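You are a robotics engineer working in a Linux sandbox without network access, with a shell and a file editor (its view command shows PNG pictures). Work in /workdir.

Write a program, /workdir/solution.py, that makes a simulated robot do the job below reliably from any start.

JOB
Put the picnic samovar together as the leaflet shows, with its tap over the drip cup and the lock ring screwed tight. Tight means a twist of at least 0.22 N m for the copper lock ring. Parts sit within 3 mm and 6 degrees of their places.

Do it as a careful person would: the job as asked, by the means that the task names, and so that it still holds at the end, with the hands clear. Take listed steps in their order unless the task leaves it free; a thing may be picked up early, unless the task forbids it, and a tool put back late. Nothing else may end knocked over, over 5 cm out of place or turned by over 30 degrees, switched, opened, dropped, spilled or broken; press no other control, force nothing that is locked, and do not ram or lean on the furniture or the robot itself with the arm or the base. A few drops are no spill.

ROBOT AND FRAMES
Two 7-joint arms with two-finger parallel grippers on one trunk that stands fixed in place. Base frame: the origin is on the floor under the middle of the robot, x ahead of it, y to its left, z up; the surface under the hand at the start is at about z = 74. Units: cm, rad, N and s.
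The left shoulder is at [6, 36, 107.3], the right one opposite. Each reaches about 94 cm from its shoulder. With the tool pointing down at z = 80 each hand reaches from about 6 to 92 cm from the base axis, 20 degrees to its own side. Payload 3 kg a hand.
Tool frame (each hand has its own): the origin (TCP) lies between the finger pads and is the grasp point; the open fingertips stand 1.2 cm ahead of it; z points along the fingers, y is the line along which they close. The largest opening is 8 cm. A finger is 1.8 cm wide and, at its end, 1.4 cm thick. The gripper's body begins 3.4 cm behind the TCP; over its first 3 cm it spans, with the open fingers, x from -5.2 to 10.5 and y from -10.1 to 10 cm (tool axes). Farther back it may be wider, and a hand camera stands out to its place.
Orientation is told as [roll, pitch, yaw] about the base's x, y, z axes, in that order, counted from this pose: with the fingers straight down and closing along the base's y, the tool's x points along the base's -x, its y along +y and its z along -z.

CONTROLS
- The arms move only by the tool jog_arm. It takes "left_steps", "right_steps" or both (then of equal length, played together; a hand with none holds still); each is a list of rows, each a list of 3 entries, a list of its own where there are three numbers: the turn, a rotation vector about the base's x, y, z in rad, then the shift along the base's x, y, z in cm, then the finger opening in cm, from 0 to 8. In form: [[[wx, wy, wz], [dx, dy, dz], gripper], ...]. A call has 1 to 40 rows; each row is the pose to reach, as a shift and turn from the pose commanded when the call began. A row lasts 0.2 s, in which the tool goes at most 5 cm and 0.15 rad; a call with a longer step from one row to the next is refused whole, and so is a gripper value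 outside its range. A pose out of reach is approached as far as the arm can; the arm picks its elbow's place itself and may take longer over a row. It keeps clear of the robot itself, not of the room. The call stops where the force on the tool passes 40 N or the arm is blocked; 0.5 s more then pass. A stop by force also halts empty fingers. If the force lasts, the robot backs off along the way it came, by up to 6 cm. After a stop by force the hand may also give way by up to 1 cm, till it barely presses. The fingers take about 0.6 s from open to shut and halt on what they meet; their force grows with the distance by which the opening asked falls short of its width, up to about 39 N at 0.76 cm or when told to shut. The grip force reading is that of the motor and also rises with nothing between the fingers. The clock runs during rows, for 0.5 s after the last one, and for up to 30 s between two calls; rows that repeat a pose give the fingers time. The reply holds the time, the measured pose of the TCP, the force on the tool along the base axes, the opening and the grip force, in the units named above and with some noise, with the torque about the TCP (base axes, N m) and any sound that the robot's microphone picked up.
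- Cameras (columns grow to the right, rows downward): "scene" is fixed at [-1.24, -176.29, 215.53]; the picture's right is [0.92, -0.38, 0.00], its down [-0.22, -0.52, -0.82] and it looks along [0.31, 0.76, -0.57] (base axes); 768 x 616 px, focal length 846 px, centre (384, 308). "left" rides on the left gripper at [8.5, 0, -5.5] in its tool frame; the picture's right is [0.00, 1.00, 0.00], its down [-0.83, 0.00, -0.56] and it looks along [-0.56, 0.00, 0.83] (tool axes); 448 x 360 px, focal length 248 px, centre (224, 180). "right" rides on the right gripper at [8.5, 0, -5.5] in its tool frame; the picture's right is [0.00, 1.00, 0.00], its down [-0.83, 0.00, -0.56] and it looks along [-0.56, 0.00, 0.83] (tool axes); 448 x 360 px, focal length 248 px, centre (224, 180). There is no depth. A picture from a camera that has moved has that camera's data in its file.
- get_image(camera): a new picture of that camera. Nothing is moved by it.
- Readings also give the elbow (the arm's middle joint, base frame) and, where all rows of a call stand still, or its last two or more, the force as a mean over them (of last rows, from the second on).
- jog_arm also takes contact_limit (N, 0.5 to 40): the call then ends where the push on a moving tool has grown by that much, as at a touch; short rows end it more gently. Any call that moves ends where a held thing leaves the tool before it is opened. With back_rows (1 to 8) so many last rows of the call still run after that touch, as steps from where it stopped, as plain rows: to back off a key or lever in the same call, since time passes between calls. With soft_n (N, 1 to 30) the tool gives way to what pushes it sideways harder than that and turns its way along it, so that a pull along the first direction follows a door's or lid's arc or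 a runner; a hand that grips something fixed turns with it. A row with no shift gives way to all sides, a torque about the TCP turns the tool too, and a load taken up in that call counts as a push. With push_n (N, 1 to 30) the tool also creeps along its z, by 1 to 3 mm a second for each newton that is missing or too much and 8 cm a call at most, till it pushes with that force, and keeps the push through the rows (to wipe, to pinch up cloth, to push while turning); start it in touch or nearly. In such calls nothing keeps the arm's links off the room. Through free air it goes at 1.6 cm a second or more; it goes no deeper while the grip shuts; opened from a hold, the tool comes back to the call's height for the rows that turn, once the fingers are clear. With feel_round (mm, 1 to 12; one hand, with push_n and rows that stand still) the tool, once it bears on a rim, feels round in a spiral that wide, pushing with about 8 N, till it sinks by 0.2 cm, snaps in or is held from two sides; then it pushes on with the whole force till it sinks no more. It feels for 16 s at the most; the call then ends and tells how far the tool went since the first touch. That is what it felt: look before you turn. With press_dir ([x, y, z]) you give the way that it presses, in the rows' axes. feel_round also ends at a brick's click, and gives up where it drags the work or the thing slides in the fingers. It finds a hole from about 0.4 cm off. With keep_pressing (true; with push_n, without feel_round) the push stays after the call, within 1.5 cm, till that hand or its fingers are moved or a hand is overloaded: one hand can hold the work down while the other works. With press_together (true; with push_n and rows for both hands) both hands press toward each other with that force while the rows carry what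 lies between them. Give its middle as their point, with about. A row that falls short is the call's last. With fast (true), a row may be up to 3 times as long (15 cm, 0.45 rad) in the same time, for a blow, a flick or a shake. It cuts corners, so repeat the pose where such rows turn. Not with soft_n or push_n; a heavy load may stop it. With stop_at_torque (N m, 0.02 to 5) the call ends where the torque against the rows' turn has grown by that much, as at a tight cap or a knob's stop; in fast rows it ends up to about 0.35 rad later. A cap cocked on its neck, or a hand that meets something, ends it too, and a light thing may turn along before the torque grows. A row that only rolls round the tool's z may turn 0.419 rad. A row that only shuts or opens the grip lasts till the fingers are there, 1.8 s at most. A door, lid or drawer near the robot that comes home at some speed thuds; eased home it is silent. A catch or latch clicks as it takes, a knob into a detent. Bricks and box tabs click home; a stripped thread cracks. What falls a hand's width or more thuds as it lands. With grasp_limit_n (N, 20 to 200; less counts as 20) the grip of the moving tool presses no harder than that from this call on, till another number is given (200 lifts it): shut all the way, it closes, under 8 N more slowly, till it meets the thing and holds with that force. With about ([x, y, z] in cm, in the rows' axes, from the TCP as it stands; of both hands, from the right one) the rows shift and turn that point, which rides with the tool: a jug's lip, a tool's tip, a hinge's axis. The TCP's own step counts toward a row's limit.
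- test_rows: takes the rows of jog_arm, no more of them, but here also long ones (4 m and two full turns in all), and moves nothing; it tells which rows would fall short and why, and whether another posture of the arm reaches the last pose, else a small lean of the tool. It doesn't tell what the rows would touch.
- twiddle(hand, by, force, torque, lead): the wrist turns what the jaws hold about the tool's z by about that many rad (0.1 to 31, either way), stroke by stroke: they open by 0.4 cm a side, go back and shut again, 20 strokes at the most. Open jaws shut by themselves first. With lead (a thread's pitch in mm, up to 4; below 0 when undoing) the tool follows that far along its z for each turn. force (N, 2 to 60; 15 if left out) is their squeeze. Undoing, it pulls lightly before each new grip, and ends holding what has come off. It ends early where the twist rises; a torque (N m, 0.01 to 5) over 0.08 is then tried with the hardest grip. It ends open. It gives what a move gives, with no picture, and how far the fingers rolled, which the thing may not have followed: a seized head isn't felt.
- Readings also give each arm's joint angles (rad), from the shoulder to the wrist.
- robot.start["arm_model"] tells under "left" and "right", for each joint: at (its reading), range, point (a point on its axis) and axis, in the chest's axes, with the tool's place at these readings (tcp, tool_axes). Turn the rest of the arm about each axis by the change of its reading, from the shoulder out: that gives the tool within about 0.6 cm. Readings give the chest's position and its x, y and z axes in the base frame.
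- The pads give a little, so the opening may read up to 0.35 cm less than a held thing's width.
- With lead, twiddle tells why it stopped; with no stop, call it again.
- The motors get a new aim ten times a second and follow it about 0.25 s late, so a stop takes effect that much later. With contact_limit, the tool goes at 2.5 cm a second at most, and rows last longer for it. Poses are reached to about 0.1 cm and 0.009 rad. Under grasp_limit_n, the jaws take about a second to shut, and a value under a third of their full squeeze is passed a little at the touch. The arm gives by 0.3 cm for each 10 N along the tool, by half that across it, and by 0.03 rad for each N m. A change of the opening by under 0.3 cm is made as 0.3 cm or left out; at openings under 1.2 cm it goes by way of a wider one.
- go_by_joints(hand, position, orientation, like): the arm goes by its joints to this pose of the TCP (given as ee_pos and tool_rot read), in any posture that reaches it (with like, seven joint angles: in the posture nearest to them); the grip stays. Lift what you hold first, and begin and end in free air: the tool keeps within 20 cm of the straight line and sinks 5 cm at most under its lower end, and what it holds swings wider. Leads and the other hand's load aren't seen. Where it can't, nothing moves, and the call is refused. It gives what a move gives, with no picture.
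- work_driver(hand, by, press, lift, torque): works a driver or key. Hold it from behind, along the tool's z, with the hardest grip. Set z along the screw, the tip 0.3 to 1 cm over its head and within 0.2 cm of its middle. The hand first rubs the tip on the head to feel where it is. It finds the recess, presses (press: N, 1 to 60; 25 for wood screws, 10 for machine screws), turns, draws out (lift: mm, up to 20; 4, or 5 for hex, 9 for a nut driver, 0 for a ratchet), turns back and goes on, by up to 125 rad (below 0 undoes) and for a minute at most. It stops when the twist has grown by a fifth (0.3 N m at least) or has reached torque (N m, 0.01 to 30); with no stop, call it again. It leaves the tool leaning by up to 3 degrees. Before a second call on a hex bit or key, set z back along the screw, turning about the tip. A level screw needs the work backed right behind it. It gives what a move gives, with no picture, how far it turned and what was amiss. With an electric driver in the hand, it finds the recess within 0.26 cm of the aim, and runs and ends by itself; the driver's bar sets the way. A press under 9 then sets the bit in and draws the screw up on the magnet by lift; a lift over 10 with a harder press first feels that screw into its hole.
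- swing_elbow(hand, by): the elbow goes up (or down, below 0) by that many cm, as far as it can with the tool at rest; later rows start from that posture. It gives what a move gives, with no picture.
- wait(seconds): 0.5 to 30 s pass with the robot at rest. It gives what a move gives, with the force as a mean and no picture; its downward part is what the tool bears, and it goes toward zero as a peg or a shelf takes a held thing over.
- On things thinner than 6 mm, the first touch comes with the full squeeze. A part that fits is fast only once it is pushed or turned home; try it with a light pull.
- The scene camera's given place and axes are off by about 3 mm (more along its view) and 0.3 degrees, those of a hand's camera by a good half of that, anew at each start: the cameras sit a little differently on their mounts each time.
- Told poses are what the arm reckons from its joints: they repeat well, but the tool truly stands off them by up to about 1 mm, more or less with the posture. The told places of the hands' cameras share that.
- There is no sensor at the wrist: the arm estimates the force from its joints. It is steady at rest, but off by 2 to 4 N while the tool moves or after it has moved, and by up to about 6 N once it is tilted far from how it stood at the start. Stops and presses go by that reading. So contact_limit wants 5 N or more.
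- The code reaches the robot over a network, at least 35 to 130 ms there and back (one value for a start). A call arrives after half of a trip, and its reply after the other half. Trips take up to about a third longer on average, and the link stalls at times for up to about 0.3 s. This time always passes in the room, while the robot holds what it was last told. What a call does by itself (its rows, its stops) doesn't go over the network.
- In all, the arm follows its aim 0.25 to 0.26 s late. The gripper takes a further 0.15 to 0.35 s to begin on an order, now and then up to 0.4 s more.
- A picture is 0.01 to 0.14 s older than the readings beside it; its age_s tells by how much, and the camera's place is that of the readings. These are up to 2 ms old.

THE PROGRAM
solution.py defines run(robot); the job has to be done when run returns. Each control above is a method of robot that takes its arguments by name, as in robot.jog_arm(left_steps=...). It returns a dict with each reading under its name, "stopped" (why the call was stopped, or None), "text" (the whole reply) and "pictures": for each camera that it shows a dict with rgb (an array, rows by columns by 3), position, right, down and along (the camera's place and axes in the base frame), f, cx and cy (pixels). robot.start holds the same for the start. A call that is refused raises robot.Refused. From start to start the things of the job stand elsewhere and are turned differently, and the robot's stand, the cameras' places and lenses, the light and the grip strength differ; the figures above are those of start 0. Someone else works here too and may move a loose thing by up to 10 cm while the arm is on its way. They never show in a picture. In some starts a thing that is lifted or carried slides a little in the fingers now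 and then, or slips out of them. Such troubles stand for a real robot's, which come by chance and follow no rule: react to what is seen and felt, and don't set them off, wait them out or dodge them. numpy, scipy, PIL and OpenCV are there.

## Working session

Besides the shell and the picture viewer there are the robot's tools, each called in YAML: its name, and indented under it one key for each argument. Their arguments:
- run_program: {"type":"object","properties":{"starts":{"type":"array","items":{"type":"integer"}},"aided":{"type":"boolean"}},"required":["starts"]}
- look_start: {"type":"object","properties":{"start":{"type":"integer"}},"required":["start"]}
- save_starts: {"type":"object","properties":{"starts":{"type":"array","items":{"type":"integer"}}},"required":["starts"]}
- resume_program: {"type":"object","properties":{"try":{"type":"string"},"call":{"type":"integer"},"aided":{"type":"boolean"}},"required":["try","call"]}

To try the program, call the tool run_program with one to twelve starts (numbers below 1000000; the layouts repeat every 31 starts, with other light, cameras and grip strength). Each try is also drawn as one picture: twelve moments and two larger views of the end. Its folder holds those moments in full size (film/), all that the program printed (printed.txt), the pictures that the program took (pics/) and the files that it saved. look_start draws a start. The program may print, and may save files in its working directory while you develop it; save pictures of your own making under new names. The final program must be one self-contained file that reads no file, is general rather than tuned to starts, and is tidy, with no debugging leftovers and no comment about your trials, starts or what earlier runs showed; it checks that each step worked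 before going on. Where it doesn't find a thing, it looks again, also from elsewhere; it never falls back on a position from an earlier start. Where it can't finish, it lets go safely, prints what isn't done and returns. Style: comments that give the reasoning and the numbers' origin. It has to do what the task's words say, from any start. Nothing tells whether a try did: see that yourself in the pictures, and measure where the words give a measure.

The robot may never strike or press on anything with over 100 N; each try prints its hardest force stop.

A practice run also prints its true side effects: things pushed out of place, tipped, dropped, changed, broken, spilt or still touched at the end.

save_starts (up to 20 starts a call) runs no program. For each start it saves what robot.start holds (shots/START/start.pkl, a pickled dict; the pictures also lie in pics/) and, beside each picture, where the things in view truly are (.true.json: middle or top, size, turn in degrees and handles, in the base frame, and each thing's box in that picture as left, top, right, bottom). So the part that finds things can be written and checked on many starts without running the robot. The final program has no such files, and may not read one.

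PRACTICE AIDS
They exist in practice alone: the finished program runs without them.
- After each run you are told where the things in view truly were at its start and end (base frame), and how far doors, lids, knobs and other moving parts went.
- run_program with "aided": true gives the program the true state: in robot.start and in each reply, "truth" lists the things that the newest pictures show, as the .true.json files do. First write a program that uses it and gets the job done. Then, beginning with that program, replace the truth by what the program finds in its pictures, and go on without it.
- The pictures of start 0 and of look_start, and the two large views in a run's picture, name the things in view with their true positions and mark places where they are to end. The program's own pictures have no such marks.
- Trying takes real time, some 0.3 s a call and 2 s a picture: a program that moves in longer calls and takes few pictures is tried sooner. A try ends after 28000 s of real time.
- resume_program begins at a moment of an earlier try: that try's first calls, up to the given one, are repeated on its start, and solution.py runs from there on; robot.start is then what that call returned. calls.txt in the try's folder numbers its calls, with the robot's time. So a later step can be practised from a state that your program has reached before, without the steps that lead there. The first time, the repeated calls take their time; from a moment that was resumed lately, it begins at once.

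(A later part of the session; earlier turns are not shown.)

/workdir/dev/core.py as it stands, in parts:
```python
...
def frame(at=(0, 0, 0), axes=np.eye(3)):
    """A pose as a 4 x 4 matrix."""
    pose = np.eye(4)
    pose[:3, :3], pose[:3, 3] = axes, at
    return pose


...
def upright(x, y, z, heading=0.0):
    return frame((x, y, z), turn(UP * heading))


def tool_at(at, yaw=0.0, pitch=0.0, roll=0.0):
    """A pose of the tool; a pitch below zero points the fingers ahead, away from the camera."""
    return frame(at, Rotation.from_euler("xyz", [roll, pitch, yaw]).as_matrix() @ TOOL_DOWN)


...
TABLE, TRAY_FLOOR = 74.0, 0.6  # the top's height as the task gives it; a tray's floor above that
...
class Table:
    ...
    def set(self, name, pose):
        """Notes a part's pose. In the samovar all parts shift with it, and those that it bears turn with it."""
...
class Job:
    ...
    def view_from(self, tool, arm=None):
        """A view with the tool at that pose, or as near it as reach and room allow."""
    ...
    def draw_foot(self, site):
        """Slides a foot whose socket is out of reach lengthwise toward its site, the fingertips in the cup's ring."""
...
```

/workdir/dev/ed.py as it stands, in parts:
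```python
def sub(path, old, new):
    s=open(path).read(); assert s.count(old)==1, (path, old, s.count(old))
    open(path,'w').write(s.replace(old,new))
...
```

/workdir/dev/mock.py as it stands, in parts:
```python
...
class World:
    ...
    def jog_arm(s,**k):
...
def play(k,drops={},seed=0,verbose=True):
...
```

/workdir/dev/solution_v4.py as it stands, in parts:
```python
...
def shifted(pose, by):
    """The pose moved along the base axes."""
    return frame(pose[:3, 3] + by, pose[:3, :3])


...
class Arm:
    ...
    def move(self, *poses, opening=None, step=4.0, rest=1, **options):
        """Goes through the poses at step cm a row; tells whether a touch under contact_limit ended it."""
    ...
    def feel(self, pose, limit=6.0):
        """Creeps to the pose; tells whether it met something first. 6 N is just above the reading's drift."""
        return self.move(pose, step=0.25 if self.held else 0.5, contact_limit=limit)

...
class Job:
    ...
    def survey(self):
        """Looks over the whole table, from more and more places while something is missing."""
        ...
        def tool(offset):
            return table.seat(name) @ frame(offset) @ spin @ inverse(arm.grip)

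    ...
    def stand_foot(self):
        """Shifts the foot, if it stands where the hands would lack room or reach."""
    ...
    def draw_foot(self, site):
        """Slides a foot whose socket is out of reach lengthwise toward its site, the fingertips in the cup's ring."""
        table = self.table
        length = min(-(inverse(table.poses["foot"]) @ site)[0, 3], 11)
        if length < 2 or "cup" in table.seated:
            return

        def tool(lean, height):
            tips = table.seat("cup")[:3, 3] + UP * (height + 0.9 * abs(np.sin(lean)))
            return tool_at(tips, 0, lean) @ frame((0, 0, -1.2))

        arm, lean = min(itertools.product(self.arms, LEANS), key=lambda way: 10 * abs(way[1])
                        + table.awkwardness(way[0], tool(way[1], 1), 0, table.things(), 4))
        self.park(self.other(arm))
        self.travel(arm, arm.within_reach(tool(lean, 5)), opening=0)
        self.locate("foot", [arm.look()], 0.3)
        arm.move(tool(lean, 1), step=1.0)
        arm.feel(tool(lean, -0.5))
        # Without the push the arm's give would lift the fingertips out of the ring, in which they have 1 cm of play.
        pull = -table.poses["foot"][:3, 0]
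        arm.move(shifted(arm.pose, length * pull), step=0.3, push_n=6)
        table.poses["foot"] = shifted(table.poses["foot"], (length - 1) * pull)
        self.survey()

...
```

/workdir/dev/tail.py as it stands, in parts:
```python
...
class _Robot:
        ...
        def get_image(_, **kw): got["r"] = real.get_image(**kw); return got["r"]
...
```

```bash
cd /workdir && python3 - <<'EOF'
import re
last=None
for i,l in enumerate(open('runs/094_start203/log.txt')):
    y={m[1]:(float(m[3]),eval(m[2]),m[4]) for m in re.finditer(r'(\w+)=(\[.*?\]) y(-?\d+) t(\S+)',l)}
    if not {'key','tank','cup','foot','lid'}<=set(y): print('missing',l[:80]); continue
    s=(y['key'][0]-y['tank'][0],y['cup'][0]-y['foot'][0],y['lid'][0]-y['tank'][0],y['foot'][0],round(y['foot'][1][0]*10),round(y['foot'][1][1]*10))
    if last is None or max(abs(a-b) for a,b in zip(s,last))>=2 or 'heard' in l: print(i,l.split()[0],l.split()[1],s,y['tank'][0],l[l.index(' R '):].strip())
    last=s
print(s)
EOF
sed -n 1,12p runs/094_start203/log.txt | cut -c1-400
```

```text
0 start 463.7 (-1.0, -77.0, 45.0, -99.0, 690, 0) -97.0 R [1.2, -0.3, 0.1] 7.49 0.0 L [1.2, 0.5, 0.2]
230 shut 876.2 (-1.0, -77.0, 41.0, -99.0, 691, 0) -97.0 R [0.1, 1.5, 0.7] 5.58 16.1 L [1.2, 0.9, -1.0]
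291 turn 983.9 (7.0, -74.0, 43.0, -94.0, 694, -5) -93.0 R [-1.0, 0.7, -0.2] 5.42 14.8 L [0.5, 0.4, -0.4]
(7.0, -74.0, 42.0, -94.0, 694, -5)
start 463.7 foot=[69.0, 0.0, 77.0] y-99 t0 tank=[70.5, -0.4, 87.1] y-97 t0 lid=[73.4, -0.7, 91.2] y-52 t0 key=[64.9, 0.3, 84.4] y-98 t0 cup=[62.4, 1.0, 75.7] y-176 t0 ring=[73.4, -0.7, 93.2] y31 t0 R [1.2, -0.3, 0.1] 7.49 0.0 L [1.2, 0.5, 0.2]  
back 465.6 foot=[69.0, 0.0, 77.0] y-99 t0 tank=[70.5, -0.4, 87.1] y-97 t0 lid=[73.4, -0.7, 91.2] y-52 t0 key=[64.9, 0.3, 84.4] y-98 t0 cup=[62.4, 1.0, 75.7] y-176 t0 ring=[73.4, -0.7, 93.2] y31 t0 R [0.3, 1.3, -0.2] 7.49 0.1 L [1.1, 0.6, 0.1]  
shut 468.4 foot=[69.0, 0.0, 77.0] y-99 t0 tank=[70.5, -0.4, 87.1] y-97 t0 lid=[73.4, -0.7, 91.2] y-52 t0 key=[64.9, 0.3, 84.4] y-98 t0 cup=[62.4, 1.0, 75.7] y-176 t0 ring=[73.4, -0.7, 93.2] y31 t0 R [-1.6, 1.1, -0.2] 5.46 16.3 L [1.1, 0.5, 0.3]  
turn 470.3 foot=[69.0, 0.0, 77.0] y-99 t0 tank=[70.5, -0.5, 87.1] y-95 t0 lid=[73.3, -0.7, 91.2] y-50 t0 key=[64.9, 0.1, 84.4] y-96 t0 cup=[62.4, 1.0, 75.7] y-176 t0 ring=[73.3, -0.7, 93.2] y57 t0 R [-0.7, -0.1, -0.9] 5.38 14.7 L [1.2, 0.4, 0.0]  
open 472.5 foot=[69.0, 0.0, 77.0] y-99 t0 tank=[70.5, -0.5, 87.1] y-95 t0 lid=[73.3, -0.7, 91.2] y-50 t0 key=[64.9, 0.1, 84.4] y-96 t0 cup=[62.4, 1.0, 75.7] y-176 t0 ring=[73.3, -0.7, 93.2] y57 t0 R [-0.8, -0.4, 1.5] 7.49 0.0 L [1.1, 0.3, -0.1]  
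back 474.3 foot=[69.0, 0.0, 77.0] y-99 t0 tank=[70.5, -0.5, 87.1] y-95 t0 lid=[73.3, -0.7, 91.2] y-50 t0 key=[64.9, 0.1, 84.4] y-96 t0 cup=[62.4, 1.0, 75.7] y-176 t0 ring=[73.3, -0.7, 93.2] y57 t0 R [1.5, 0.5, 1.3] 7.49 0.0 L [1.2, 0.2, -0.9]  
shut 476.8 foot=[69.0, 0.0, 77.0] y-99 t0 tank=[70.5, -0.4, 87.1] y-95 t0 lid=[73.3, -0.7, 91.2] y-50 t0 key=[64.9, 0.1, 84.4] y-96 t0 cup=[62.4, 1.0, 75.7] y-176 t0 ring=[73.4, -0.7, 93.2] y57 t0 R [1.3, -0.6, 0.8] 5.58 15.9 L [1.2, 0.2, -0.8]  
turn 477.9 foot=[69.0, 0.0, 77.0] y-99 t0 tank=[70.5, -0.3, 87.1] y-97 t0 lid=[73.4, -0.6, 91.2] y-51 t0 key=[64.9, 0.3, 84.5] y-97 t0 cup=[62.4, 1.0, 75.7] y-176 t0 ring=[73.4, -0.6, 93.2] y28 t0 R [-0.4, -0.1, 0.7] 5.58 16.3 L [1.3, 0.4, -0.8]  
open 479.5 foot=[69.0, 0.0, 77.0] y-99 t0 tank=[70.4, -0.3, 87.1] y-97 t0 lid=[73.4, -0.6, 91.2] y-51 t0 key=[64.9, 0.3, 84.4] y-97 t0 cup=[62.4, 1.0, 75.7] y-176 t0 ring=[73.3, -0.7, 93.2] y28 t0 R [1.2, 1.1, -0.1] 7.49 0.1 L [1.1, 0.3, -0.8]  
back 481.3 foot=[69.0, 0.0, 77.0] y-99 t0 tank=[70.4, -0.3, 87.1] y-97 t0 lid=[73.4, -0.6, 91.2] y-51 t0 key=[64.9, 0.3, 84.4] y-97 t0 cup=[62.4, 1.0, 75.7] y-176 t0 ring=[73.3, -0.7, 93.2] y28 t0 R [-1.0, 1.3, 0.8] 7.49 0.0 L [1.7, 0.5, -1.0]  
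shut 483.8 foot=[69.0, 0.0, 77.0] y-99 t0 tank=[70.5, -0.3, 87.1] y-96 t0 lid=[73.4, -0.6, 91.2] y-51 t0 key=[64.9, 0.3, 84.4] y-97 t0 cup=[62.4, 1.0, 75.7] y-176 t0 ring=[73.3, -0.7, 93.2] y28 t0 R [-1.0, 1.2, 0.9] 5.58 16.2 L [1.8, 0.5, -1.0]  
turn 485.0 foot=[69.0, 0.0, 77.0] y-99 t0 tank=[70.5, -0.3, 87.1] y-96 t0 lid=[73.4, -0.6, 91.2] y-51 t0 key=[64.9, 0.3, 84.4] y-97 t0 cup=[62.4, 1.0, 75.7] y-176 t0 ring=[73.3, -0.7, 93.2] y57 t0 R [-0.1, 1.1, 2.1] 5.58 16.8 L [1.8, 0.5, -0.9]  
```

```bash
cd /workdir && cat > solution.py <<'EOF'
def run(robot):
    print(robot.start['text'].replace('\n', ' | '))
    for c in ('scene','right','left'):
        r = robot.get_image(camera=c)
        print([(o['name'].split()[-1], o['centre'], o['yaw'], o['tilt']) for o in r.get('truth') or []])
EOF
```

```text
(no output)
```

resume_program:
  try: "091_start210"
  call: 37
  aided: true

```text
start 210: the program ran to its end; ended at 117 s after 3 calls; force stops 2, the hardest at 40 N; side effects: none; picture: runs/095_start210/film.png
truly, at the start (base frame, cm): samovar foot middle [74.5, -3.1, 77.0], turned -85.0 degrees; ash drawer middle [64.3, -25.6, 75.6], turned -80.0 degrees; samovar tank middle [76.7, 35.6, 82.5], turned -90.0 degrees; iron grate middle [72.5, 23.1, 76.0], turned -90.0 degrees; samovar ring lid middle [84.4, -32.7, 75.9], turned -80.0 degrees; tap key middle [63.5, 23.2, 77.2], turned -90.0 degrees; brass drip cup middle [63.0, 30.2, 75.9], turned -90.0 degrees; samovar crown middle [74.9, -36.4, 76.1], turned -80.0 degrees; blue china cover middle [66.5, -37.5, 76.1], turned -80.0 degrees; blue china pot middle [76.8, -21.6, 77.5], turned -80.0 degrees; copper lock ring middle [62.8, 38.7, 75.2], turned -90.0 degrees; china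 teapot tray middle [74.9, -28.3, 74.7], turned -80.0 degrees; samovar tank tray middle [73.6, 31.6, 74.9], turned -90.0 degrees
truly, at the end (base frame, cm): samovar foot middle [81.7, -5.5, 77.0], turned -81.0 degrees; samovar tank middle [76.7, 35.6, 82.5], turned -90.0 degrees; iron grate middle [72.5, 23.1, 76.0], turned -90.0 degrees; samovar ring lid middle [84.4, -32.7, 75.9], turned -80.0 degrees; tap key middle [63.5, 23.2, 77.2], turned -90.0 degrees; brass drip cup middle [63.0, 30.2, 75.9], turned -90.0 degrees; samovar crown middle [74.9, -36.4, 76.1], turned -80.0 degrees; blue china cover middle [66.5, -37.5, 76.1], turned -80.0 degrees; blue china pot middle [76.8, -21.6, 77.5], turned -80.0 degrees; copper lock ring middle [62.8, 38.7, 75.2], turned -90.0 degrees; china teapot tray middle [74.9, -28.3, 74.7], turned -80.0 degrees; samovar leaflet middle [107.2, -2.5, 87.3], turned -91.0 degrees; samovar tank tray middle [73.6, 31.6, 74.9], turned -90.0 degrees
orque: [-0.19, 0.0, -0.12] | left_width: 8.0 | left_gripper_force: 0.2 | left_joint angles: [0.01, -0.419, -0.103, 2.557, -0.058, 1.007, -0.052] | left_elbow: [0.6, 36.91, 139.48] | right_ee_pos: [73.59, -6.55, 75.92] | right_tool_rot: [0.012, -0.625, -0.003] | right_contact_force: [0.0, -2.0, 0.5] | right_torque: [0.21, -0.13, 0.1] | right_width: 0.0 | right_gripper_force: 0.1 | right_joint angles: [0.733, 0.993, -0.419, 1.686, -0.538, -0.049, 1.134] | right_elbow: [31.0, -18.09, 118.28] | right joints allow a turn about the tool's z of: [2.269, -5.236] | chest position: [-0.01, 0.01, 107.31] | chest axes: [[1.0, 0.0, 0.0], [0.0, 1.0, 0.0], [0.0, 0.0, 1.0]] | stops so far: 2, the hardest at 40 N | stopped in row 15 (right hand): the force on the tool passed its limit at 40 N (the readings are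 from after the stop); the commanded pose is now the measured one
[('foot', [81.7, -5.5, 77.0], -81.0, 0), ('drawer', [64.3, -25.6, 75.6], -80.0, 0), ('tank', [76.7, 35.6, 82.5], -90.0, 0), ('grate', [72.5, 23.1, 76.0], -90.0, 0), ('lid', [84.4, -32.7, 75.9], -80.0, 0), ('key', [63.5, 23.2, 77.2], -90.0, 0), ('cup', [63.0, 30.2, 75.9], -90.0, 0), ('crown', [74.9, -36.4, 76.1], -80.0, 0), ('cover', [66.5, -37.5, 76.1], -80.0, 0), ('pot', [76.8, -21.6, 77.5], -80.0, 0), ('ring', [62.8, 38.7, 75.2], -90.0, 0), ('tray', [74.9, -28.3, 74.7], -80.0, 0), ('leaflet', [107.2, -2.5, 87.3], -91.0, 0), ('tray', [73.6, 31.6, 74.9], -90.0, 0)]
[('foot', [81.7, -5.5, 77.0], -81.0, 0), ('tank', [76.7, 35.6, 82.5], -90.0, 0), ('grate', [72.5, 23.1, 76.0], -90.0, 0), ('lid', [84.4, -32.7, 75.9], -80.0, 0), ('key', [63.5, 23.2, 77.2], -90.0, 0), ('cup', [63.0, 30.2, 75.9], -90.0, 0), ('crown', [74.9, -36.4, 76.1], -80.0, 0), ('cover', [66.5, -37.5, 76.1], -80.0, 0), ('pot', [76.8, -21.6, 77.5], -80.0, 0), ('ring', [62.8, 38.7, 75.2], -90.0, 0), ('tray', [74.9, -28.3, 74.7], -80.0, 0), ('leaflet', [107.2, -2.5, 87.3], -91.0, 0), ('tray', [73.6, 31.6, 74.9], -90.0, 0)]
[('foot', [81.7, -5.5, 77.0], -81.0, 0), ('tank', [76.7, 35.6, 82.5], -90.0, 0), ('grate', [72.5, 23.1, 76.0], -90.0, 0), ('lid', [84.4, -32.7, 75.9], -80.0, 0), ('key', [63.5, 23.2, 77.2], -90.0, 0), ('cup', [63.0, 30.2, 75.9], -90.0, 0), ('crown', [74.9, -36.4, 76.1], -80.0, 0), ('cover', [66.5, -37.5, 76.1], -80.0, 0), ('pot', [76.8, -21.6, 77.5], -80.0, 0), ('ring', [62.8, 38.7, 75.2], -90.0, 0), ('tray', [74.9, -28.3, 74.7], -80.0, 0), ('leaflet', [107.2, -2.5, 87.3], -91.0, 0), ('tray', [73.6, 31.6, 74.9], -90.0, 0)]
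```

```bash
cd /workdir && cp dev/solution_v4.py solution.py; d=runs/$(ls runs | tail -1); cat $d/printed.txt | fold -w 250; ls $d/pics; ls runs/091_start210/pics | head -40
```

```text
time: 116.6 | left_ee_pos: [46.03, 39.98, 105.03] | left_tool_rot: [0.007, 0.005, 0.0] | left_contact_force: [0.0, 0.9, -0.1] | left_torque: [-0.19, 0.0, -0.12] | left_width: 8.0 | left_gripper_force: 0.2 | left_joint angles: [0.01, -0.419, -0.103, 2
.557, -0.058, 1.007, -0.052] | left_elbow: [0.6, 36.91, 139.48] | right_ee_pos: [73.59, -6.55, 75.92] | right_tool_rot: [0.012, -0.625, -0.003] | right_contact_force: [0.0, -2.0, 0.5] | right_torque: [0.21, -0.13, 0.1] | right_width: 0.0 | right_grip
per_force: 0.1 | right_joint angles: [0.733, 0.993, -0.419, 1.686, -0.538, -0.049, 1.134] | right_elbow: [31.0, -18.09, 118.28] | right joints allow a turn about the tool's z of: [2.269, -5.236] | chest position: [-0.01, 0.01, 107.31] | chest axes: [
[1.0, 0.0, 0.0], [0.0, 1.0, 0.0], [0.0, 0.0, 1.0]] | stops so far: 2, the hardest at 40 N | stopped in row 15 (right hand): the force on the tool passed its limit at 40 N (the readings are from after the stop); the commanded pose is now the measured 
one
[('foot', [81.7, -5.5, 77.0], -81.0, 0), ('drawer', [64.3, -25.6, 75.6], -80.0, 0), ('tank', [76.7, 35.6, 82.5], -90.0, 0), ('grate', [72.5, 23.1, 76.0], -90.0, 0), ('lid', [84.4, -32.7, 75.9], -80.0, 0), ('key', [63.5, 23.2, 77.2], -90.0, 0), ('cup'
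, [63.0, 30.2, 75.9], -90.0, 0), ('crown', [74.9, -36.4, 76.1], -80.0, 0), ('cover', [66.5, -37.5, 76.1], -80.0, 0), ('pot', [76.8, -21.6, 77.5], -80.0, 0), ('ring', [62.8, 38.7, 75.2], -90.0, 0), ('tray', [74.9, -28.3, 74.7], -80.0, 0), ('leaflet', 
[107.2, -2.5, 87.3], -91.0, 0), ('tray', [73.6, 31.6, 74.9], -90.0, 0)]
[('foot', [81.7, -5.5, 77.0], -81.0, 0), ('tank', [76.7, 35.6, 82.5], -90.0, 0), ('grate', [72.5, 23.1, 76.0], -90.0, 0), ('lid', [84.4, -32.7, 75.9], -80.0, 0), ('key', [63.5, 23.2, 77.2], -90.0, 0), ('cup', [63.0, 30.2, 75.9], -90.0, 0), ('crown', 
[74.9, -36.4, 76.1], -80.0, 0), ('cover', [66.5, -37.5, 76.1], -80.0, 0), ('pot', [76.8, -21.6, 77.5], -80.0, 0), ('ring', [62.8, 38.7, 75.2], -90.0, 0), ('tray', [74.9, -28.3, 74.7], -80.0, 0), ('leaflet', [107.2, -2.5, 87.3], -91.0, 0), ('tray', [7
3.6, 31.6, 74.9], -90.0, 0)]
[('foot', [81.7, -5.5, 77.0], -81.0, 0), ('tank', [76.7, 35.6, 82.5], -90.0, 0), ('grate', [72.5, 23.1, 76.0], -90.0, 0), ('lid', [84.4, -32.7, 75.9], -80.0, 0), ('key', [63.5, 23.2, 77.2], -90.0, 0), ('cup', [63.0, 30.2, 75.9], -90.0, 0), ('crown', 
[74.9, -36.4, 76.1], -80.0, 0), ('cover', [66.5, -37.5, 76.1], -80.0, 0), ('pot', [76.8, -21.6, 77.5], -80.0, 0), ('ring', [62.8, 38.7, 75.2], -90.0, 0), ('tray', [74.9, -28.3, 74.7], -80.0, 0), ('leaflet', [107.2, -2.5, 87.3], -91.0, 0), ('tray', [7
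3.6, 31.6, 74.9], -90.0, 0)]
048_scene.json
048_scene.png
049_right.json
049_right.png
050_left.json
050_left.png
000_left.json
000_left.png
000_right.json
000_right.png
000_scene.json
000_scene.png
003_right.json
003_right.png
007_left.json
007_left.png
013_left.json
013_left.png
020_right.json
020_right.png
026_right.json
026_right.png
029_left.json
029_left.png
035_left.json
035_left.png
042_right.json
042_right.png
050_right.json
050_right.png
054_left.json
054_left.png
060_left.json
060_left.png
068_right.json
068_right.png
072_left.json
072_left.png
077_left.json
077_left.png
083_right.json
083_right.png
091_right.json
091_right.png
094_left.json
094_left.png
```

```bash
cd /workdir && cat > solution.py <<'EOF'
import numpy as np
def show(r):
    print(r['time'], r['right_ee_pos'], r['right_tool_rot'], r['right_contact_force'], r['stopped'], [(o['centre'], o['yaw'], o['tilt']) for o in r.get('truth') or [] if 'foot' in o['name']])
    return r
def run(robot):
    print(robot.start['text'].replace('\n', ' | ')[-400:])
    show(robot.start)
    r = robot.get_image(camera='scene')
    print([(o['centre'], o['yaw'], o['tilt']) for o in r.get('truth') or [] if 'foot' in o['name']])
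    pull = -np.array([np.cos(np.radians(9)), np.sin(np.radians(9)), 0])
    for k in range(4):
        r = show(robot.jog_arm(right_steps=[[[0,0,0],(pull*0.3*(i+1)).tolist(),0] for i in range(8)], push_n=6, press_dir=[0,0,-1]))
        print(r['text'].replace('\n', ' | ')[-250:])
    robot.get_image(camera='right')
EOF
```

```text
(no output)
```

resume_program:
  try: "091_start210"
  call: 36
  aided: true

```text
start 210: the program ran to its end; ended at 122 s after 6 calls; force stops 1, the hardest at 40 N; side effects: picnic samovar base is still touched; picture: runs/096_start210/film.png
truly, at the start (base frame, cm): samovar foot middle [74.5, -3.1, 77.0], turned -85.0 degrees; ash drawer middle [64.3, -25.6, 75.6], turned -80.0 degrees; samovar tank middle [76.7, 35.6, 82.5], turned -90.0 degrees; iron grate middle [72.5, 23.1, 76.0], turned -90.0 degrees; samovar ring lid middle [84.4, -32.7, 75.9], turned -80.0 degrees; tap key middle [63.5, 23.2, 77.2], turned -90.0 degrees; brass drip cup middle [63.0, 30.2, 75.9], turned -90.0 degrees; samovar crown middle [74.9, -36.4, 76.1], turned -80.0 degrees; blue china cover middle [66.5, -37.5, 76.1], turned -80.0 degrees; blue china pot middle [76.8, -21.6, 77.5], turned -80.0 degrees; copper lock ring middle [62.8, 38.7, 75.2], turned -90.0 degrees; china teapot tray middle [74.9, -28.3, 74.7], turned -80.0 degrees; samovar tank tray middle [73.6, 31.6, 74.9], turned -90.0 degrees
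truly, at the end (base frame, cm): samovar foot middle [76.3, -6.4, 77.0], turned -81.0 degrees; ash drawer middle [64.3, -25.6, 75.6], turned -80.0 degrees; samovar tank middle [76.7, 35.6, 82.5], turned -90.0 degrees; iron grate middle [72.5, 23.1, 76.0], turned -90.0 degrees; samovar ring lid middle [84.4, -32.7, 75.9], turned -80.0 degrees; tap key middle [63.5, 23.2, 77.2], turned -90.0 degrees; brass drip cup middle [63.0, 30.2, 75.9], turned -90.0 degrees; samovar crown middle [74.9, -36.4, 76.1], turned -80.0 degrees; blue china cover middle [66.5, -37.5, 76.1], turned -80.0 degrees; blue china pot middle [76.8, -21.6, 77.5], turned -80.0 degrees; copper lock ring middle [62.8, 38.7, 75.2], turned -90.0 degrees; china teapot tray middle [74.9, -28.3, 74.7], turned -80.0 degrees; samovar tank tray middle [73.6, 31.6, 74.9], turned -90.0 degrees; samovar leaflet middle [107.2, -2.5, 87.3], turned -91.0 degrees
2.4, -19.69, 117.58] | right joints allow a turn about the tool's z of: [2.269, -5.061] | chest position: [0.0, 0.01, 107.31] | chest axes: [[1.0, 0.0, -0.0001], [0.0, 1.0, 0.0], [0.0001, 0.0, 1.0]] | stops so far: 1, the hardest at 40 N | stopped in row 4 (right hand): the force on the tool passed its limit at 40 N (the readings are from after the stop); the commanded pose is now the measured one
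113.0 [75.42, -6.23, 75.91] [0.002, -0.597, 0.003] [0.5, -1.1, -0.7] stopped in row 4 (right hand): the force on the tool passed its limit at 40 N (the readings are from after the stop); the commanded pose is now the measured one [([82.9, -5.2, 77.0], -82.0, 0)]
[([82.9, -5.2, 77.0], -82.0, 0)]
115.3 [73.61, -6.59, 75.96] [0.011, -0.612, -0.002] [12.4, 1.3, 9.4] None [([81.8, -5.5, 77.0], -81.0, 0)]
| right_elbow: [31.19, -18.48, 118.51] | right joints allow a turn about the tool's z of: [2.269, -5.236] | chest position: [-0.01, 0.01, 107.31] | chest axes: [[1.0, 0.0, 0.0], [0.0, 1.0, 0.0], [0.0, 0.0, 1.0]] | stops so far: 1, the hardest at 40 N
117.5 [71.21, -7.01, 76.14] [0.009, -0.611, -0.004] [13.2, -1.2, 6.0] None [([79.5, -5.9, 77.0], -81.0, 0)]
ht_elbow: [29.69, -17.29, 119.71] | right joints allow a turn about the tool's z of: [2.443, -5.411] | chest position: [0.0, 0.01, 107.31] | chest axes: [[1.0, 0.0, -0.0001], [0.0, 1.0, 0.0], [0.0001, 0.0, 1.0]] | stops so far: 1, the hardest at 40 N
119.6 [68.87, -7.39, 76.35] [0.011, -0.614, -0.003] [11.5, -1.5, 8.1] None [([77.3, -6.2, 77.0], -81.0, 0)]
| right_elbow: [28.19, -16.11, 120.61] | right joints allow a turn about the tool's z of: [2.443, -5.411] | chest position: [-0.01, 0.01, 107.31] | chest axes: [[1.0, 0.0, 0.0], [0.0, 1.0, 0.0], [0.0, 0.0, 1.0]] | stops so far: 1, the hardest at 40 N
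121.8 [66.05, -7.77, 75.91] [0.004, -0.602, 0.002] [2.2, -0.8, 1.6] None [([76.3, -6.4, 77.0], -81.0, 0)]
1] | right_elbow: [26.6, -14.8, 121.3] | right joints allow a turn about the tool's z of: [2.618, -5.585] | chest position: [-0.01, 0.01, 107.31] | chest axes: [[1.0, 0.0, 0.0], [0.0, 1.0, 0.0], [0.0, 0.0, 1.0]] | stops so far: 1, the hardest at 40 N
```

```bash
cd /workdir && cp dev/solution_v4.py solution.py; grep -n "LEANS" src/*.py | head; sed -n '/def site/,/return/p' src/f_table.py | head -70
```

```text
src/f_table.py:3:LEANS = (0, -0.1, -0.2, -0.3, -0.45, -0.6, 0.15)  # rad; leaning ahead adds about 3 cm of reach for each 0.2
src/f_table.py:290:        for lean, cant, arm in itertools.product(LEANS, part.cants, arms):
src/g_job.py:517:        arm, lean = min(itertools.product(self.arms, LEANS), key=lambda way: 10 * abs(way[1])
    def site(self, arms):
        """Where the foot is to stand: near where it is, with room for the hands and in reach of both."""
        foot, others = self.poses["foot"], self.things("foot", *self.seated)
        drawer = frame(np.add(PARTS["drawer"].seat, PARTS["drawer"].entry))
        room = skin_of([(SHAPES["foot"], np.eye(4)), (SHAPES["drawer"], drawer)], 0.7)
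        front, sites = min(self.span()[0], carry(foot, room)[:, 0].min()), []
        for dx, dy, swing in itertools.product(*[np.arange(-12, 13) * 1.5] * 2, np.arange(-4, 5) * 0.12):
            site = upright(foot[0, 3] + dx, foot[1, 3] + dy, TABLE, heading_of(foot) + swing)
            spare = min(arm.spare(tool_at(site[:3, 3] + 22 * UP)) for arm in arms)
            cost = 0.5 * np.hypot(dx, dy) + 4 * abs(swing) + 5 * bool(dx or dy or swing)
            sites.append((cost + max(0, 1 - spare) ** 2 + 15 * max(0, abs(heading_of(site)) - 0.25), site))
        rehearsed = []
        for cost, site in sorted(sites, key=lambda entry: entry[0]):
            points = carry(site, room)
            if points[:, 0].min() >= front - 1e-6 and clearance(points, others) > 1.3:
                rehearsed.append((cost + self.rehearse(site, arms), site))
                if sum(entry[0] < np.inf for entry in rehearsed) == 20 or len(rehearsed) == 300:
                    break
        cost, site = min(rehearsed, key=lambda entry: entry[0], default=(np.inf, None))
        return site if cost < np.inf else foot  # with no free place, each step has to make its own room
```

```bash
cd /workdir && cat > solution.py <<'EOF'
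import numpy as np
def show(r):
    print(r['time'], r['right_ee_pos'], r['right_tool_rot'], r['right_contact_force'], r['stopped'], [(o['centre'], o['yaw'], o['tilt']) for o in r.get('truth') or [] if 'foot' in o['name']])
    return r
def run(robot):
    pull = -np.array([np.cos(np.radians(9)), np.sin(np.radians(9)), 0])
    r = show(robot.jog_arm(right_steps=[[[0,0,0],(pull*0.3*(i+1)).tolist(),0] for i in range(37)], push_n=12, press_dir=[0,0,-1]))
    r = show(robot.jog_arm(right_steps=[[[0,0,0],(pull*0.3*(i+1)).tolist(),0] for i in range(10)], push_n=12, press_dir=[0,0,-1]))
    r = show(robot.jog_arm(right_steps=[[[0,0,0],[0,0,3*(i+1)],0] for i in range(3)]))
EOF
```

```text
(no output)
```

resume_program:
  try: "091_start210"
  call: 36
  aided: true

```text
start 210: the program ran to its end; ended at 126 s after 3 calls; force stops 1, the hardest at 40 N; side effects: none; picture: runs/097_start210/film.png
truly, at the start (base frame, cm): samovar foot middle [74.5, -3.1, 77.0], turned -85.0 degrees; ash drawer middle [64.3, -25.6, 75.6], turned -80.0 degrees; samovar tank middle [76.7, 35.6, 82.5], turned -90.0 degrees; iron grate middle [72.5, 23.1, 76.0], turned -90.0 degrees; samovar ring lid middle [84.4, -32.7, 75.9], turned -80.0 degrees; tap key middle [63.5, 23.2, 77.2], turned -90.0 degrees; brass drip cup middle [63.0, 30.2, 75.9], turned -90.0 degrees; samovar crown middle [74.9, -36.4, 76.1], turned -80.0 degrees; blue china cover middle [66.5, -37.5, 76.1], turned -80.0 degrees; blue china pot middle [76.8, -21.6, 77.5], turned -80.0 degrees; copper lock ring middle [62.8, 38.7, 75.2], turned -90.0 degrees; china teapot tray middle [74.9, -28.3, 74.7], turned -80.0 degrees; samovar tank tray middle [73.6, 31.6, 74.9], turned -90.0 degrees
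truly, at the end (base frame, cm): samovar foot middle [70.3, -7.3, 77.0], turned -81.0 degrees; ash drawer middle [64.3, -25.6, 75.6], turned -80.0 degrees; samovar tank middle [76.7, 35.6, 82.5], turned -90.0 degrees; iron grate middle [72.5, 23.1, 76.0], turned -90.0 degrees; samovar ring lid middle [84.4, -32.7, 75.9], turned -80.0 degrees; tap key middle [63.5, 23.2, 77.2], turned -90.0 degrees; brass drip cup middle [63.0, 30.2, 75.9], turned -90.0 degrees; samovar crown middle [74.9, -36.4, 76.1], turned -80.0 degrees; blue china cover middle [66.5, -37.5, 76.1], turned -80.0 degrees; blue china pot middle [76.8, -21.6, 77.5], turned -80.0 degrees; copper lock ring middle [62.8, 38.7, 75.2], turned -90.0 degrees; china teapot tray middle [74.9, -28.3, 74.7], turned -80.0 degrees; samovar tank tray middle [73.6, 31.6, 74.9], turned -90.0 degrees
121.0 [65.16, -7.92, 76.14] [0.014, -0.616, -0.009] [13.1, -1.4, 10.6] None [([73.4, -6.8, 77.0], -81.0, 0)]
123.5 [62.22, -8.4, 76.22] [0.014, -0.614, -0.009] [11.0, -2.2, 12.0] None [([70.5, -7.3, 77.0], -81.0, 0)]
125.5 [61.47, -8.36, 84.51] [0.003, -0.601, 0.002] [1.0, -1.6, -0.2] None [([70.3, -7.3, 77.0], -81.0, 0)]
```

```bash
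cd /workdir && cp dev/solution_v4.py solution.py
```

```text
(no output)
```

```bash
cd /workdir && cat dev/ed.py && cat dev/build.sh && python3 - <<'EOF'
import sys; sys.path.insert(0,'dev')
from ed import *
sub(G,'''        arm.feel(tool(lean, -0.5))
        # Without the push the arm's give would lift the fingertips out of the ring, in which they have 1 cm of play.
        pull = -table.poses["foot"][:3, 0]
        arm.move(shifted(arm.pose, length * pull), step=0.3, push_n=6)
''','''        arm.move(tool(lean, -0.5), step=0.12, contact_limit=6)  # slowly, since the plate doesn't give at all
        # Without the push the arm's give would lift the fingertips out of the ring, in which they have 1 cm of play.
        # It about equals the foot's friction, and is upright: along a leaning tool it would grow with the pull.
        pull = -table.poses["foot"][:3, 0]
        arm.move(shifted(arm.pose, length * pull), step=0.3, push_n=12, press_dir=[0, 0, -1])
''')
EOF
sh dev/build.sh final && cp solution.py dev/solution_v5.py && diff dev/solution_v4.py dev/solution_v5.py; cat >> solution.py <<'EOF'


def run(robot):
    jog = robot.jog_arm
    class R:
        def __getattr__(self, k): return getattr(robot, k)
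        def jog_arm(self, **k):
            r = jog(**k)
            if r['stopped'] or 'push_n' in k:
                s = 'left' if 'left_steps' in k else 'right'
                print(r['time'], r[s+'_ee_pos'], r[s+'_tool_rot'], r[s+'_contact_force'], (r['stopped'] or '')[:130])
            return r
    job = Job(R())
    job.survey()
    print(job.table.poses['foot'][:3,3])
    job.stand_foot()
    print(job.table.poses['foot'][:3,3])
EOF
```

```text
def sub(path, old, new):
    s=open(path).read(); assert s.count(old)==1, (path, old, s.count(old))
    open(path,'w').write(s.replace(old,new))
A,B,D,E,F,G,C='src/a_head.py','src/b_geom.py','src/d_sight.py','src/e_arm.py','src/f_table.py','src/g_job.py','src/c_parts.py'
#!/bin/bash
cd /workdir; cat src/*.py > dev/core.py
if [ "$1" = final ]; then cp dev/core.py solution.py; else cat dev/core.py dev/tail.py > solution.py; fi
python3 -m pyflakes dev/core.py 2>/dev/null; python3 -c "import ast;ast.parse(open('solution.py').read())"
1992c1992
<         arm.feel(tool(lean, -0.5))
---
>         arm.move(tool(lean, -0.5), step=0.12, contact_limit=6)  # slowly, since the plate doesn't give at all
1993a1994
>         # It about equals the foot's friction, and is upright: along a leaning tool it would grow with the pull.
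1995c1996
<         arm.move(shifted(arm.pose, length * pull), step=0.3, push_n=6)
---
>         arm.move(shifted(arm.pose, length * pull), step=0.3, push_n=12, press_dir=[0, 0, -1])
```

resume_program:
  try: "091_start210"
  call: 29

```text
start 210: the program crashed; ended at 141 s after 22 calls; force stops 0; side effects: none; picture: runs/098_start210/film.png
truly, at the start (base frame, cm): samovar foot middle [74.5, -3.1, 77.0], turned -85.0 degrees; ash drawer middle [64.3, -25.6, 75.6], turned -80.0 degrees; samovar tank middle [76.7, 35.6, 82.5], turned -90.0 degrees; iron grate middle [72.5, 23.1, 76.0], turned -90.0 degrees; samovar ring lid middle [84.4, -32.7, 75.9], turned -80.0 degrees; tap key middle [63.5, 23.2, 77.2], turned -90.0 degrees; brass drip cup middle [63.0, 30.2, 75.9], turned -90.0 degrees; samovar crown middle [74.9, -36.4, 76.1], turned -80.0 degrees; blue china cover middle [66.5, -37.5, 76.1], turned -80.0 degrees; blue china pot middle [76.8, -21.6, 77.5], turned -80.0 degrees; copper lock ring middle [62.8, 38.7, 75.2], turned -90.0 degrees; china teapot tray middle [74.9, -28.3, 74.7], turned -80.0 degrees; samovar tank tray middle [73.6, 31.6, 74.9], turned -90.0 degrees
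truly, at the end (base frame, cm): samovar foot middle [73.4, -6.9, 77.0], turned -83.0 degrees; ash drawer middle [64.3, -25.6, 75.6], turned -80.0 degrees; samovar tank middle [76.7, 35.6, 82.5], turned -90.0 degrees; iron grate middle [72.5, 23.1, 76.0], turned -90.0 degrees; samovar ring lid middle [84.4, -32.7, 75.9], turned -80.0 degrees; tap key middle [63.5, 23.2, 77.2], turned -90.0 degrees; brass drip cup middle [63.0, 30.2, 75.9], turned -90.0 degrees; samovar crown middle [74.9, -36.4, 76.1], turned -80.0 degrees; blue china pot middle [76.8, -21.6, 77.5], turned -80.0 degrees; copper lock ring middle [62.8, 38.7, 75.2], turned -90.0 degrees; china teapot tray middle [74.9, -28.3, 74.7], turned -80.0 degrees; samovar tank tray middle [73.6, 31.6, 74.9], turned -90.0 degrees; samovar leaflet middle [107.2, -2.5, 87.3], turned -91.0 degrees
[87.1400431 -4.5983672 74.0001776]
131.2 [75.51, -6.18, 75.91] [0.005, -0.599, 0.0] [-3.2, -1.3, -0.8] stopped in row 12 (right hand): the force on the tool changed by as much as was asked; the commanded pose now lies on the row's li
139.4 [65.32, -7.72, 76.05] [0.005, -0.616, -0.005] [18.3, 2.1, 13.3] 
Traceback (most recent call last):
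  File "solution.py", line 2218, in run
    job.stand_foot()
    ~~~~~~~~~~~~~~^^
  File "solution.py", line 1960, in stand_foot
    self.draw_foot(site)
    ~~~~~~~~~~~~~~^^^^^^
  File "solution.py", line 1998, in draw_foot
    self.survey()
    ~~~~~~~~~~~^^
  File "solution.py", line 1550, in survey
    views.append(self.view_from(tool_at((x, y, TABLE + 30))))
                 ~~~~~~~~~~~~~~^^^^^^^^^^^^^^^^^^^^^^^^^^^^^
  File "solution.py", line 1532, in view_from
    self.travel(arm, tool, opening=8)
    ~~~~~~~~~~~^^^^^^^^^^^^^^^^^^^^^^
  File "solution.py", line 1500, in travel
    arm.move(way[0], step=2.0 if arm.held else 3.0, rest=0)
    ~~~~~~~~^^^^^^^^^^^^^^^^^^^^^^^^^^^^^^^^^^^^^^^^^^^^^^^
  File "solution.py", line 951, in move
    raise Mishap(f"the {self.side} arm was held up: {stopped or 'out of reach'}")
<run_path>.Mishap: the right arm was held up: out of reach
```

```bash
cd /workdir && cp dev/solution_v5.py solution.py
```

```text
(no output)
```

```bash
cd /workdir && python3 - <<'EOF'
import sys; sys.path.insert(0,'dev')
from ed import *
sub(G,'''        arm.move(shifted(arm.pose, length * pull), step=0.3, push_n=12, press_dir=[0, 0, -1])
''','''        drawn, eased = (shifted(arm.pose, (length - give) * pull) for give in (0, 0.7))  # the arm's give under 13 N
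        arm.move(drawn, eased, step=0.3, push_n=12, press_dir=[0, 0, -1])
''')
EOF
sed -n '/^def run(robot):$/,$p' solution.py | awk '/^def run\(robot\):$/{n++} n==2' > /tmp/tail_foot.py
sh dev/build.sh final && cp solution.py dev/solution_v5.py && diff dev/solution_v4.py dev/solution_v5.py; (echo; echo; sed "s/if r\['stopped'\] or 'push_n' in k:/if r['stopped'] or 'push_n' in k or 138 < r['time'] < 146:/" /tmp/tail_foot.py) >> solution.py; tail -18 solution.py
```

```text
1992c1992
<         arm.feel(tool(lean, -0.5))
---
>         arm.move(tool(lean, -0.5), step=0.12, contact_limit=6)  # slowly, since the plate doesn't give at all
1993a1994
>         # It about equals the foot's friction, and is upright: along a leaning tool it would grow with the pull.
1995c1996,1997
<         arm.move(shifted(arm.pose, length * pull), step=0.3, push_n=6)
---
>         drawn, eased = (shifted(arm.pose, (length - give) * pull) for give in (0, 0.7))  # the arm's give under 13 N
>         arm.move(drawn, eased, step=0.3, push_n=12, press_dir=[0, 0, -1])
                self.free_hands()
                unsure = True
        self.review()


def run(robot):
    job = Job(robot)
    try:
        job.run()
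    except Exception as trouble:  # whatever it is, the hands have to let go safely
        undone = ", ".join(words for words, _ in job.open_steps()) or "the last check"
        print(f"Not done: {undone} ({trouble})")
        with contextlib.suppress(Mishap, robot.Refused):
            job.free_hands()
            for arm in job.arms:
                job.park(arm)
```

resume_program:
  try: "091_start210"
  call: 29

```text
start 210: the program ran to its end; ended at 959 s after 488 calls; force stops 0; side effects: none; picture: runs/099_start210/film.png
truly, at the start (base frame, cm): samovar foot middle [74.5, -3.1, 77.0], turned -85.0 degrees; ash drawer middle [64.3, -25.6, 75.6], turned -80.0 degrees; samovar tank middle [76.7, 35.6, 82.5], turned -90.0 degrees; iron grate middle [72.5, 23.1, 76.0], turned -90.0 degrees; samovar ring lid middle [84.4, -32.7, 75.9], turned -80.0 degrees; tap key middle [63.5, 23.2, 77.2], turned -90.0 degrees; brass drip cup middle [63.0, 30.2, 75.9], turned -90.0 degrees; samovar crown middle [74.9, -36.4, 76.1], turned -80.0 degrees; blue china cover middle [66.5, -37.5, 76.1], turned -80.0 degrees; blue china pot middle [76.8, -21.6, 77.5], turned -80.0 degrees; copper lock ring middle [62.8, 38.7, 75.2], turned -90.0 degrees; china teapot tray middle [74.9, -28.3, 74.7], turned -80.0 degrees; samovar tank tray middle [73.6, 31.6, 74.9], turned -90.0 degrees
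truly, at the end (base frame, cm): samovar foot middle [69.8, 2.5, 77.0], turned -93.0 degrees; ash drawer middle [74.0, 0.1, 75.4], turned -93.0 degrees; samovar tank middle [71.2, 2.3, 87.1], turned -93.0 degrees; samovar ring lid middle [74.0, 2.1, 91.2], turned -56.0 degrees; tap key middle [65.5, 2.6, 84.4], turned -93.0 degrees; brass drip cup middle [63.0, 2.8, 75.7], turned -167.0 degrees; samovar crown middle [74.0, 2.3, 95.2], turned -2.0 degrees; blue china cover middle [74.1, 2.3, 102.6], turned -52.0 degrees; blue china pot middle [74.1, 2.5, 98.8], turned -92.0 degrees; copper lock ring middle [74.1, 2.2, 93.1], turned -116.0 degrees; china teapot tray middle [74.9, -28.3, 74.7], turned -80.0 degrees
the right arm was held up: out of reach; trying again
the tank is not where it was; trying again
```

```bash
cd /workdir && cp dev/solution_v5.py solution.py
```

```text
(no output)
```

```bash
cd /workdir && sed -n 44,62p runs/099_start210/calls.txt; cp dev/solution_v5.py solution.py; cat > dev/tail_foot.py <<'EOF'


def run(robot):
    jog = robot.jog_arm
    class R:
        def __getattr__(self, k): return getattr(robot, k)
        def jog_arm(self, **k):
            r = jog(**k)
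            s = 'left' if 'left_steps' in k else 'right'
            print(r['time'], len(k[s+'_steps']), np.round(k[s+'_steps'][-1][1],2), r[s+'_ee_pos'], r[s+'_tool_rot'], r[s+'_contact_force'], (r['stopped'] or '')[:130])
            return r
    job = Job(R())
    table = job.table
    table.poses['foot'] = upright(87.14, -4.6, TABLE, np.radians(8))
    job.survey = lambda: job.view_from(tool_at((60, -32, TABLE + 30)))
    try:
        job.draw_foot(table.poses['foot'] @ frame((-11, 0, 0)))
    except Mishap as m:
        print(m)
EOF
cat dev/tail_foot.py >> solution.py
```

```text
44 121.3 s jog_arm
45 124.5 s jog_arm
46 126.4 s jog_arm
47 126.5 s get_image
48 128.4 s jog_arm
49 131.9 s jog_arm
50 140.5 s jog_arm
51 141.2 s jog_arm
52 143.4 s jog_arm
53 144.4 s jog_arm
54 146.2 s jog_arm
55 148.3 s jog_arm
56 149.3 s jog_arm
57 149.4 s get_image
58 151.5 s jog_arm
59 152.5 s jog_arm
60 152.6 s get_image
61 154.5 s jog_arm
62 155.5 s jog_arm
```

resume_program:
  try: "091_start210"
  call: 29

```text
start 210: the program crashed; ended at 70 s after 0 calls; force stops 0; side effects: none; picture: runs/100_start210/film.png
truly, at the start (base frame, cm): samovar foot middle [74.5, -3.1, 77.0], turned -85.0 degrees; ash drawer middle [64.3, -25.6, 75.6], turned -80.0 degrees; samovar tank middle [76.7, 35.6, 82.5], turned -90.0 degrees; iron grate middle [72.5, 23.1, 76.0], turned -90.0 degrees; samovar ring lid middle [84.4, -32.7, 75.9], turned -80.0 degrees; tap key middle [63.5, 23.2, 77.2], turned -90.0 degrees; brass drip cup middle [63.0, 30.2, 75.9], turned -90.0 degrees; samovar crown middle [74.9, -36.4, 76.1], turned -80.0 degrees; blue china cover middle [66.5, -37.5, 76.1], turned -80.0 degrees; blue china pot middle [76.8, -21.6, 77.5],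 turned -80.0 degrees; copper lock ring middle [62.8, 38.7, 75.2], turned -90.0 degrees; china teapot tray middle [74.9, -28.3, 74.7], turned -80.0 degrees; samovar tank tray middle [73.6, 31.6, 74.9], turned -90.0 degrees
truly, at the end (base frame, cm): samovar foot middle [82.9, -5.2, 77.0], turned -82.0 degrees; ash drawer middle [64.3, -25.6, 75.6], turned -80.0 degrees; samovar tank middle [76.7, 35.6, 82.5], turned -90.0 degrees; iron grate middle [72.5, 23.1, 76.0], turned -90.0 degrees; samovar ring lid middle [84.4, -32.7, 75.9], turned -80.0 degrees; tap key middle [63.5, 23.2, 77.2], turned -90.0 degrees; brass drip cup middle [63.0, 30.2, 75.9], turned -90.0 degrees; samovar crown middle [74.9, -36.4, 76.1], turned -80.0 degrees; blue china cover middle [66.5, -37.5, 76.1], turned -80.0 degrees; blue china pot middle [76.8, -21.6, 77.5], turned -80.0 degrees; copper lock ring middle [62.8, 38.7, 75.2], turned -90.0 degrees; china teapot tray middle [74.9, -28.3, 74.7], turned -80.0 degrees; samovar tank tray middle [73.6, 31.6, 74.9], turned -90.0 degrees
Traceback (most recent call last):
  File "solution.py", line 2220, in run
    job.draw_foot(table.poses['foot'] @ frame((-11, 0, 0)))
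    ~~~~~~~~~~~~~^^^^^^^^^^^^^^^^^^^^^^^^^^^^^^^^^^^^^^^^^^
  File "solution.py", line 1986, in draw_foot
    arm, lean = min(itertools.product(self.arms, LEANS), key=lambda way: 10 * abs(way[1])
                ~~~^^^^^^^^^^^^^^^^^^^^^^^^^^^^^^^^^^^^^^^^^^^^^^^^^^^^^^^^^^^^^^^^^^^^^^
  File "solution.py", line 1987, in <lambda>
    + table.awkwardness(way[0], tool(way[1], 1), 0, table.things(), 4))
      ~~~~~~~~~~~~~~~~~^^^^^^^^^^^^^^^^^^^^^^^^^^^^^^^^^^^^^^^^^^^^^^^
  File "solution.py", line 1242, in awkwardness
    beyond = body[body[:, 2] < TABLE + 25, 0].max(initial=0) - self.span()[1]  # the leaflet stands there
                                                               ~~~~~~~~~^^
  File "solution.py", line 1094, in span
    return min(ends) - 2, max(ends) + 2
           ~~~^^^^^^
ValueError: min() iterable argument is empty
```

```bash
cd /workdir && cp dev/solution_v5.py solution.py
```

```text
(no output)
```

```bash
cd /workdir && python3 - <<'EOF'
import sys; sys.path.insert(0,'dev')
from ed import *
sub(G,'arm.move(drawn, eased, step=0.3, push_n=12','arm.move(drawn, eased, step=0.35, push_n=12')
sub('dev/tail_foot.py',"    job.survey =","    table.trays = [upright(74.9,-28.3,TABLE,np.radians(10)), upright(73.6,31.6,TABLE,0)]\n    job.survey =")
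EOF
sh dev/build.sh final && cp solution.py dev/solution_v5.py; cat dev/tail_foot.py >> solution.py
```

```text
(no output)
```

resume_program:
  try: "091_start210"
  call: 29

```text
start 210: the program ran to its end; ended at 97 s after 12 calls; force stops 0; side effects: none; picture: runs/101_start210/film.png
truly, at the start (base frame, cm): samovar foot middle [74.5, -3.1, 77.0], turned -85.0 degrees; ash drawer middle [64.3, -25.6, 75.6], turned -80.0 degrees; samovar tank middle [76.7, 35.6, 82.5], turned -90.0 degrees; iron grate middle [72.5, 23.1, 76.0], turned -90.0 degrees; samovar ring lid middle [84.4, -32.7, 75.9], turned -80.0 degrees; tap key middle [63.5, 23.2, 77.2], turned -90.0 degrees; brass drip cup middle [63.0, 30.2, 75.9], turned -90.0 degrees; samovar crown middle [74.9, -36.4, 76.1], turned -80.0 degrees; blue china cover middle [66.5, -37.5, 76.1], turned -80.0 degrees; blue china pot middle [76.8, -21.6, 77.5], turned -80.0 degrees; copper lock ring middle [62.8, 38.7, 75.2], turned -90.0 degrees; china teapot tray middle [74.9, -28.3, 74.7], turned -80.0 degrees; samovar tank tray middle [73.6, 31.6, 74.9], turned -90.0 degrees
truly, at the end (base frame, cm): samovar foot middle [73.7, -6.6, 77.0], turned -81.0 degrees; ash drawer middle [64.3, -25.6, 75.6], turned -80.0 degrees; samovar tank middle [76.7, 35.6, 82.5], turned -90.0 degrees; iron grate middle [72.5, 23.1, 76.0], turned -90.0 degrees; samovar ring lid middle [84.4, -32.7, 75.9], turned -80.0 degrees; tap key middle [63.5, 23.2, 77.2], turned -90.0 degrees; brass drip cup middle [63.0, 30.2, 75.9], turned -90.0 degrees; samovar crown middle [74.9, -36.4, 76.1], turned -80.0 degrees; blue china cover middle [66.5, -37.5, 76.1], turned -80.0 degrees; blue china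 pot middle [77.0, -22.4, 77.5], turned -67.0 degrees; copper lock ring middle [62.8, 38.7, 75.2], turned -90.0 degrees; china teapot tray middle [74.9, -28.3, 74.7], turned -80.0 degrees; samovar tank tray middle [73.6, 31.6, 74.9], turned -90.0 degrees
73.3 11 [-14.02  39.04   1.05] [45.9, 40.01, 104.99] [-0.003, -0.003, 0.002] [1.0, -0.4, -0.9] 
74.2 2 [ 0.1  -0.01  0.01] [46.06, 39.99, 105.07] [0.005, 0.004, 0.002] [0.3, 0.7, -0.1] 
78.1 12 [ 30.4   33.96 -14.1 ] [76.31, -6.25, 90.97] [-0.002, 0.0, 0.002] [-0.8, -3.7, -2.3] 
80.8 7 [ -0.04   0.12 -10.37] [76.27, -6.01, 80.52] [-0.002, 0.0, 0.002] [-1.1, -1.0, -1.4] 
82.7 5 [ 0.03 -0.18 -3.92] [76.26, -6.2, 76.62] [-0.002, 0.002, 0.002] [-0.7, -2.1, -0.8] 
84.4 14 [ 0.04  0.01 -1.52] [76.3, -6.11, 76.35] [-0.009, 0.0, 0.0] [-0.8, -1.6, 0.8] stopped in row 6 (right hand): the force on the tool changed by as much as was asked; the commanded pose now lies on the row's lin
92.0 35 [-10.2   -1.46   0.  ] [66.34, -7.68, 75.63] [0.004, -0.004, -0.007] [0.5, -3.9, 14.3] 
94.0 7 [ 0.    0.   20.27] [66.07, -7.68, 94.97] [0.004, 0.0, -0.006] [0.4, 0.8, -2.5] 
96.0 7 [ -6.07 -24.32   9.03] [60.0, -31.92, 104.07] [0.004, -0.002, 0.002] [-1.7, 0.2, -2.5] 
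97.0 2 [ 0.   -0.08 -0.07] [60.02, -32.08, 103.97] [0.0, 0.0, 0.0] [-2.3, -0.1, -2.0]
```

```bash
cd /workdir && cp dev/solution_v5.py solution.py
```

```text
(no output)
```

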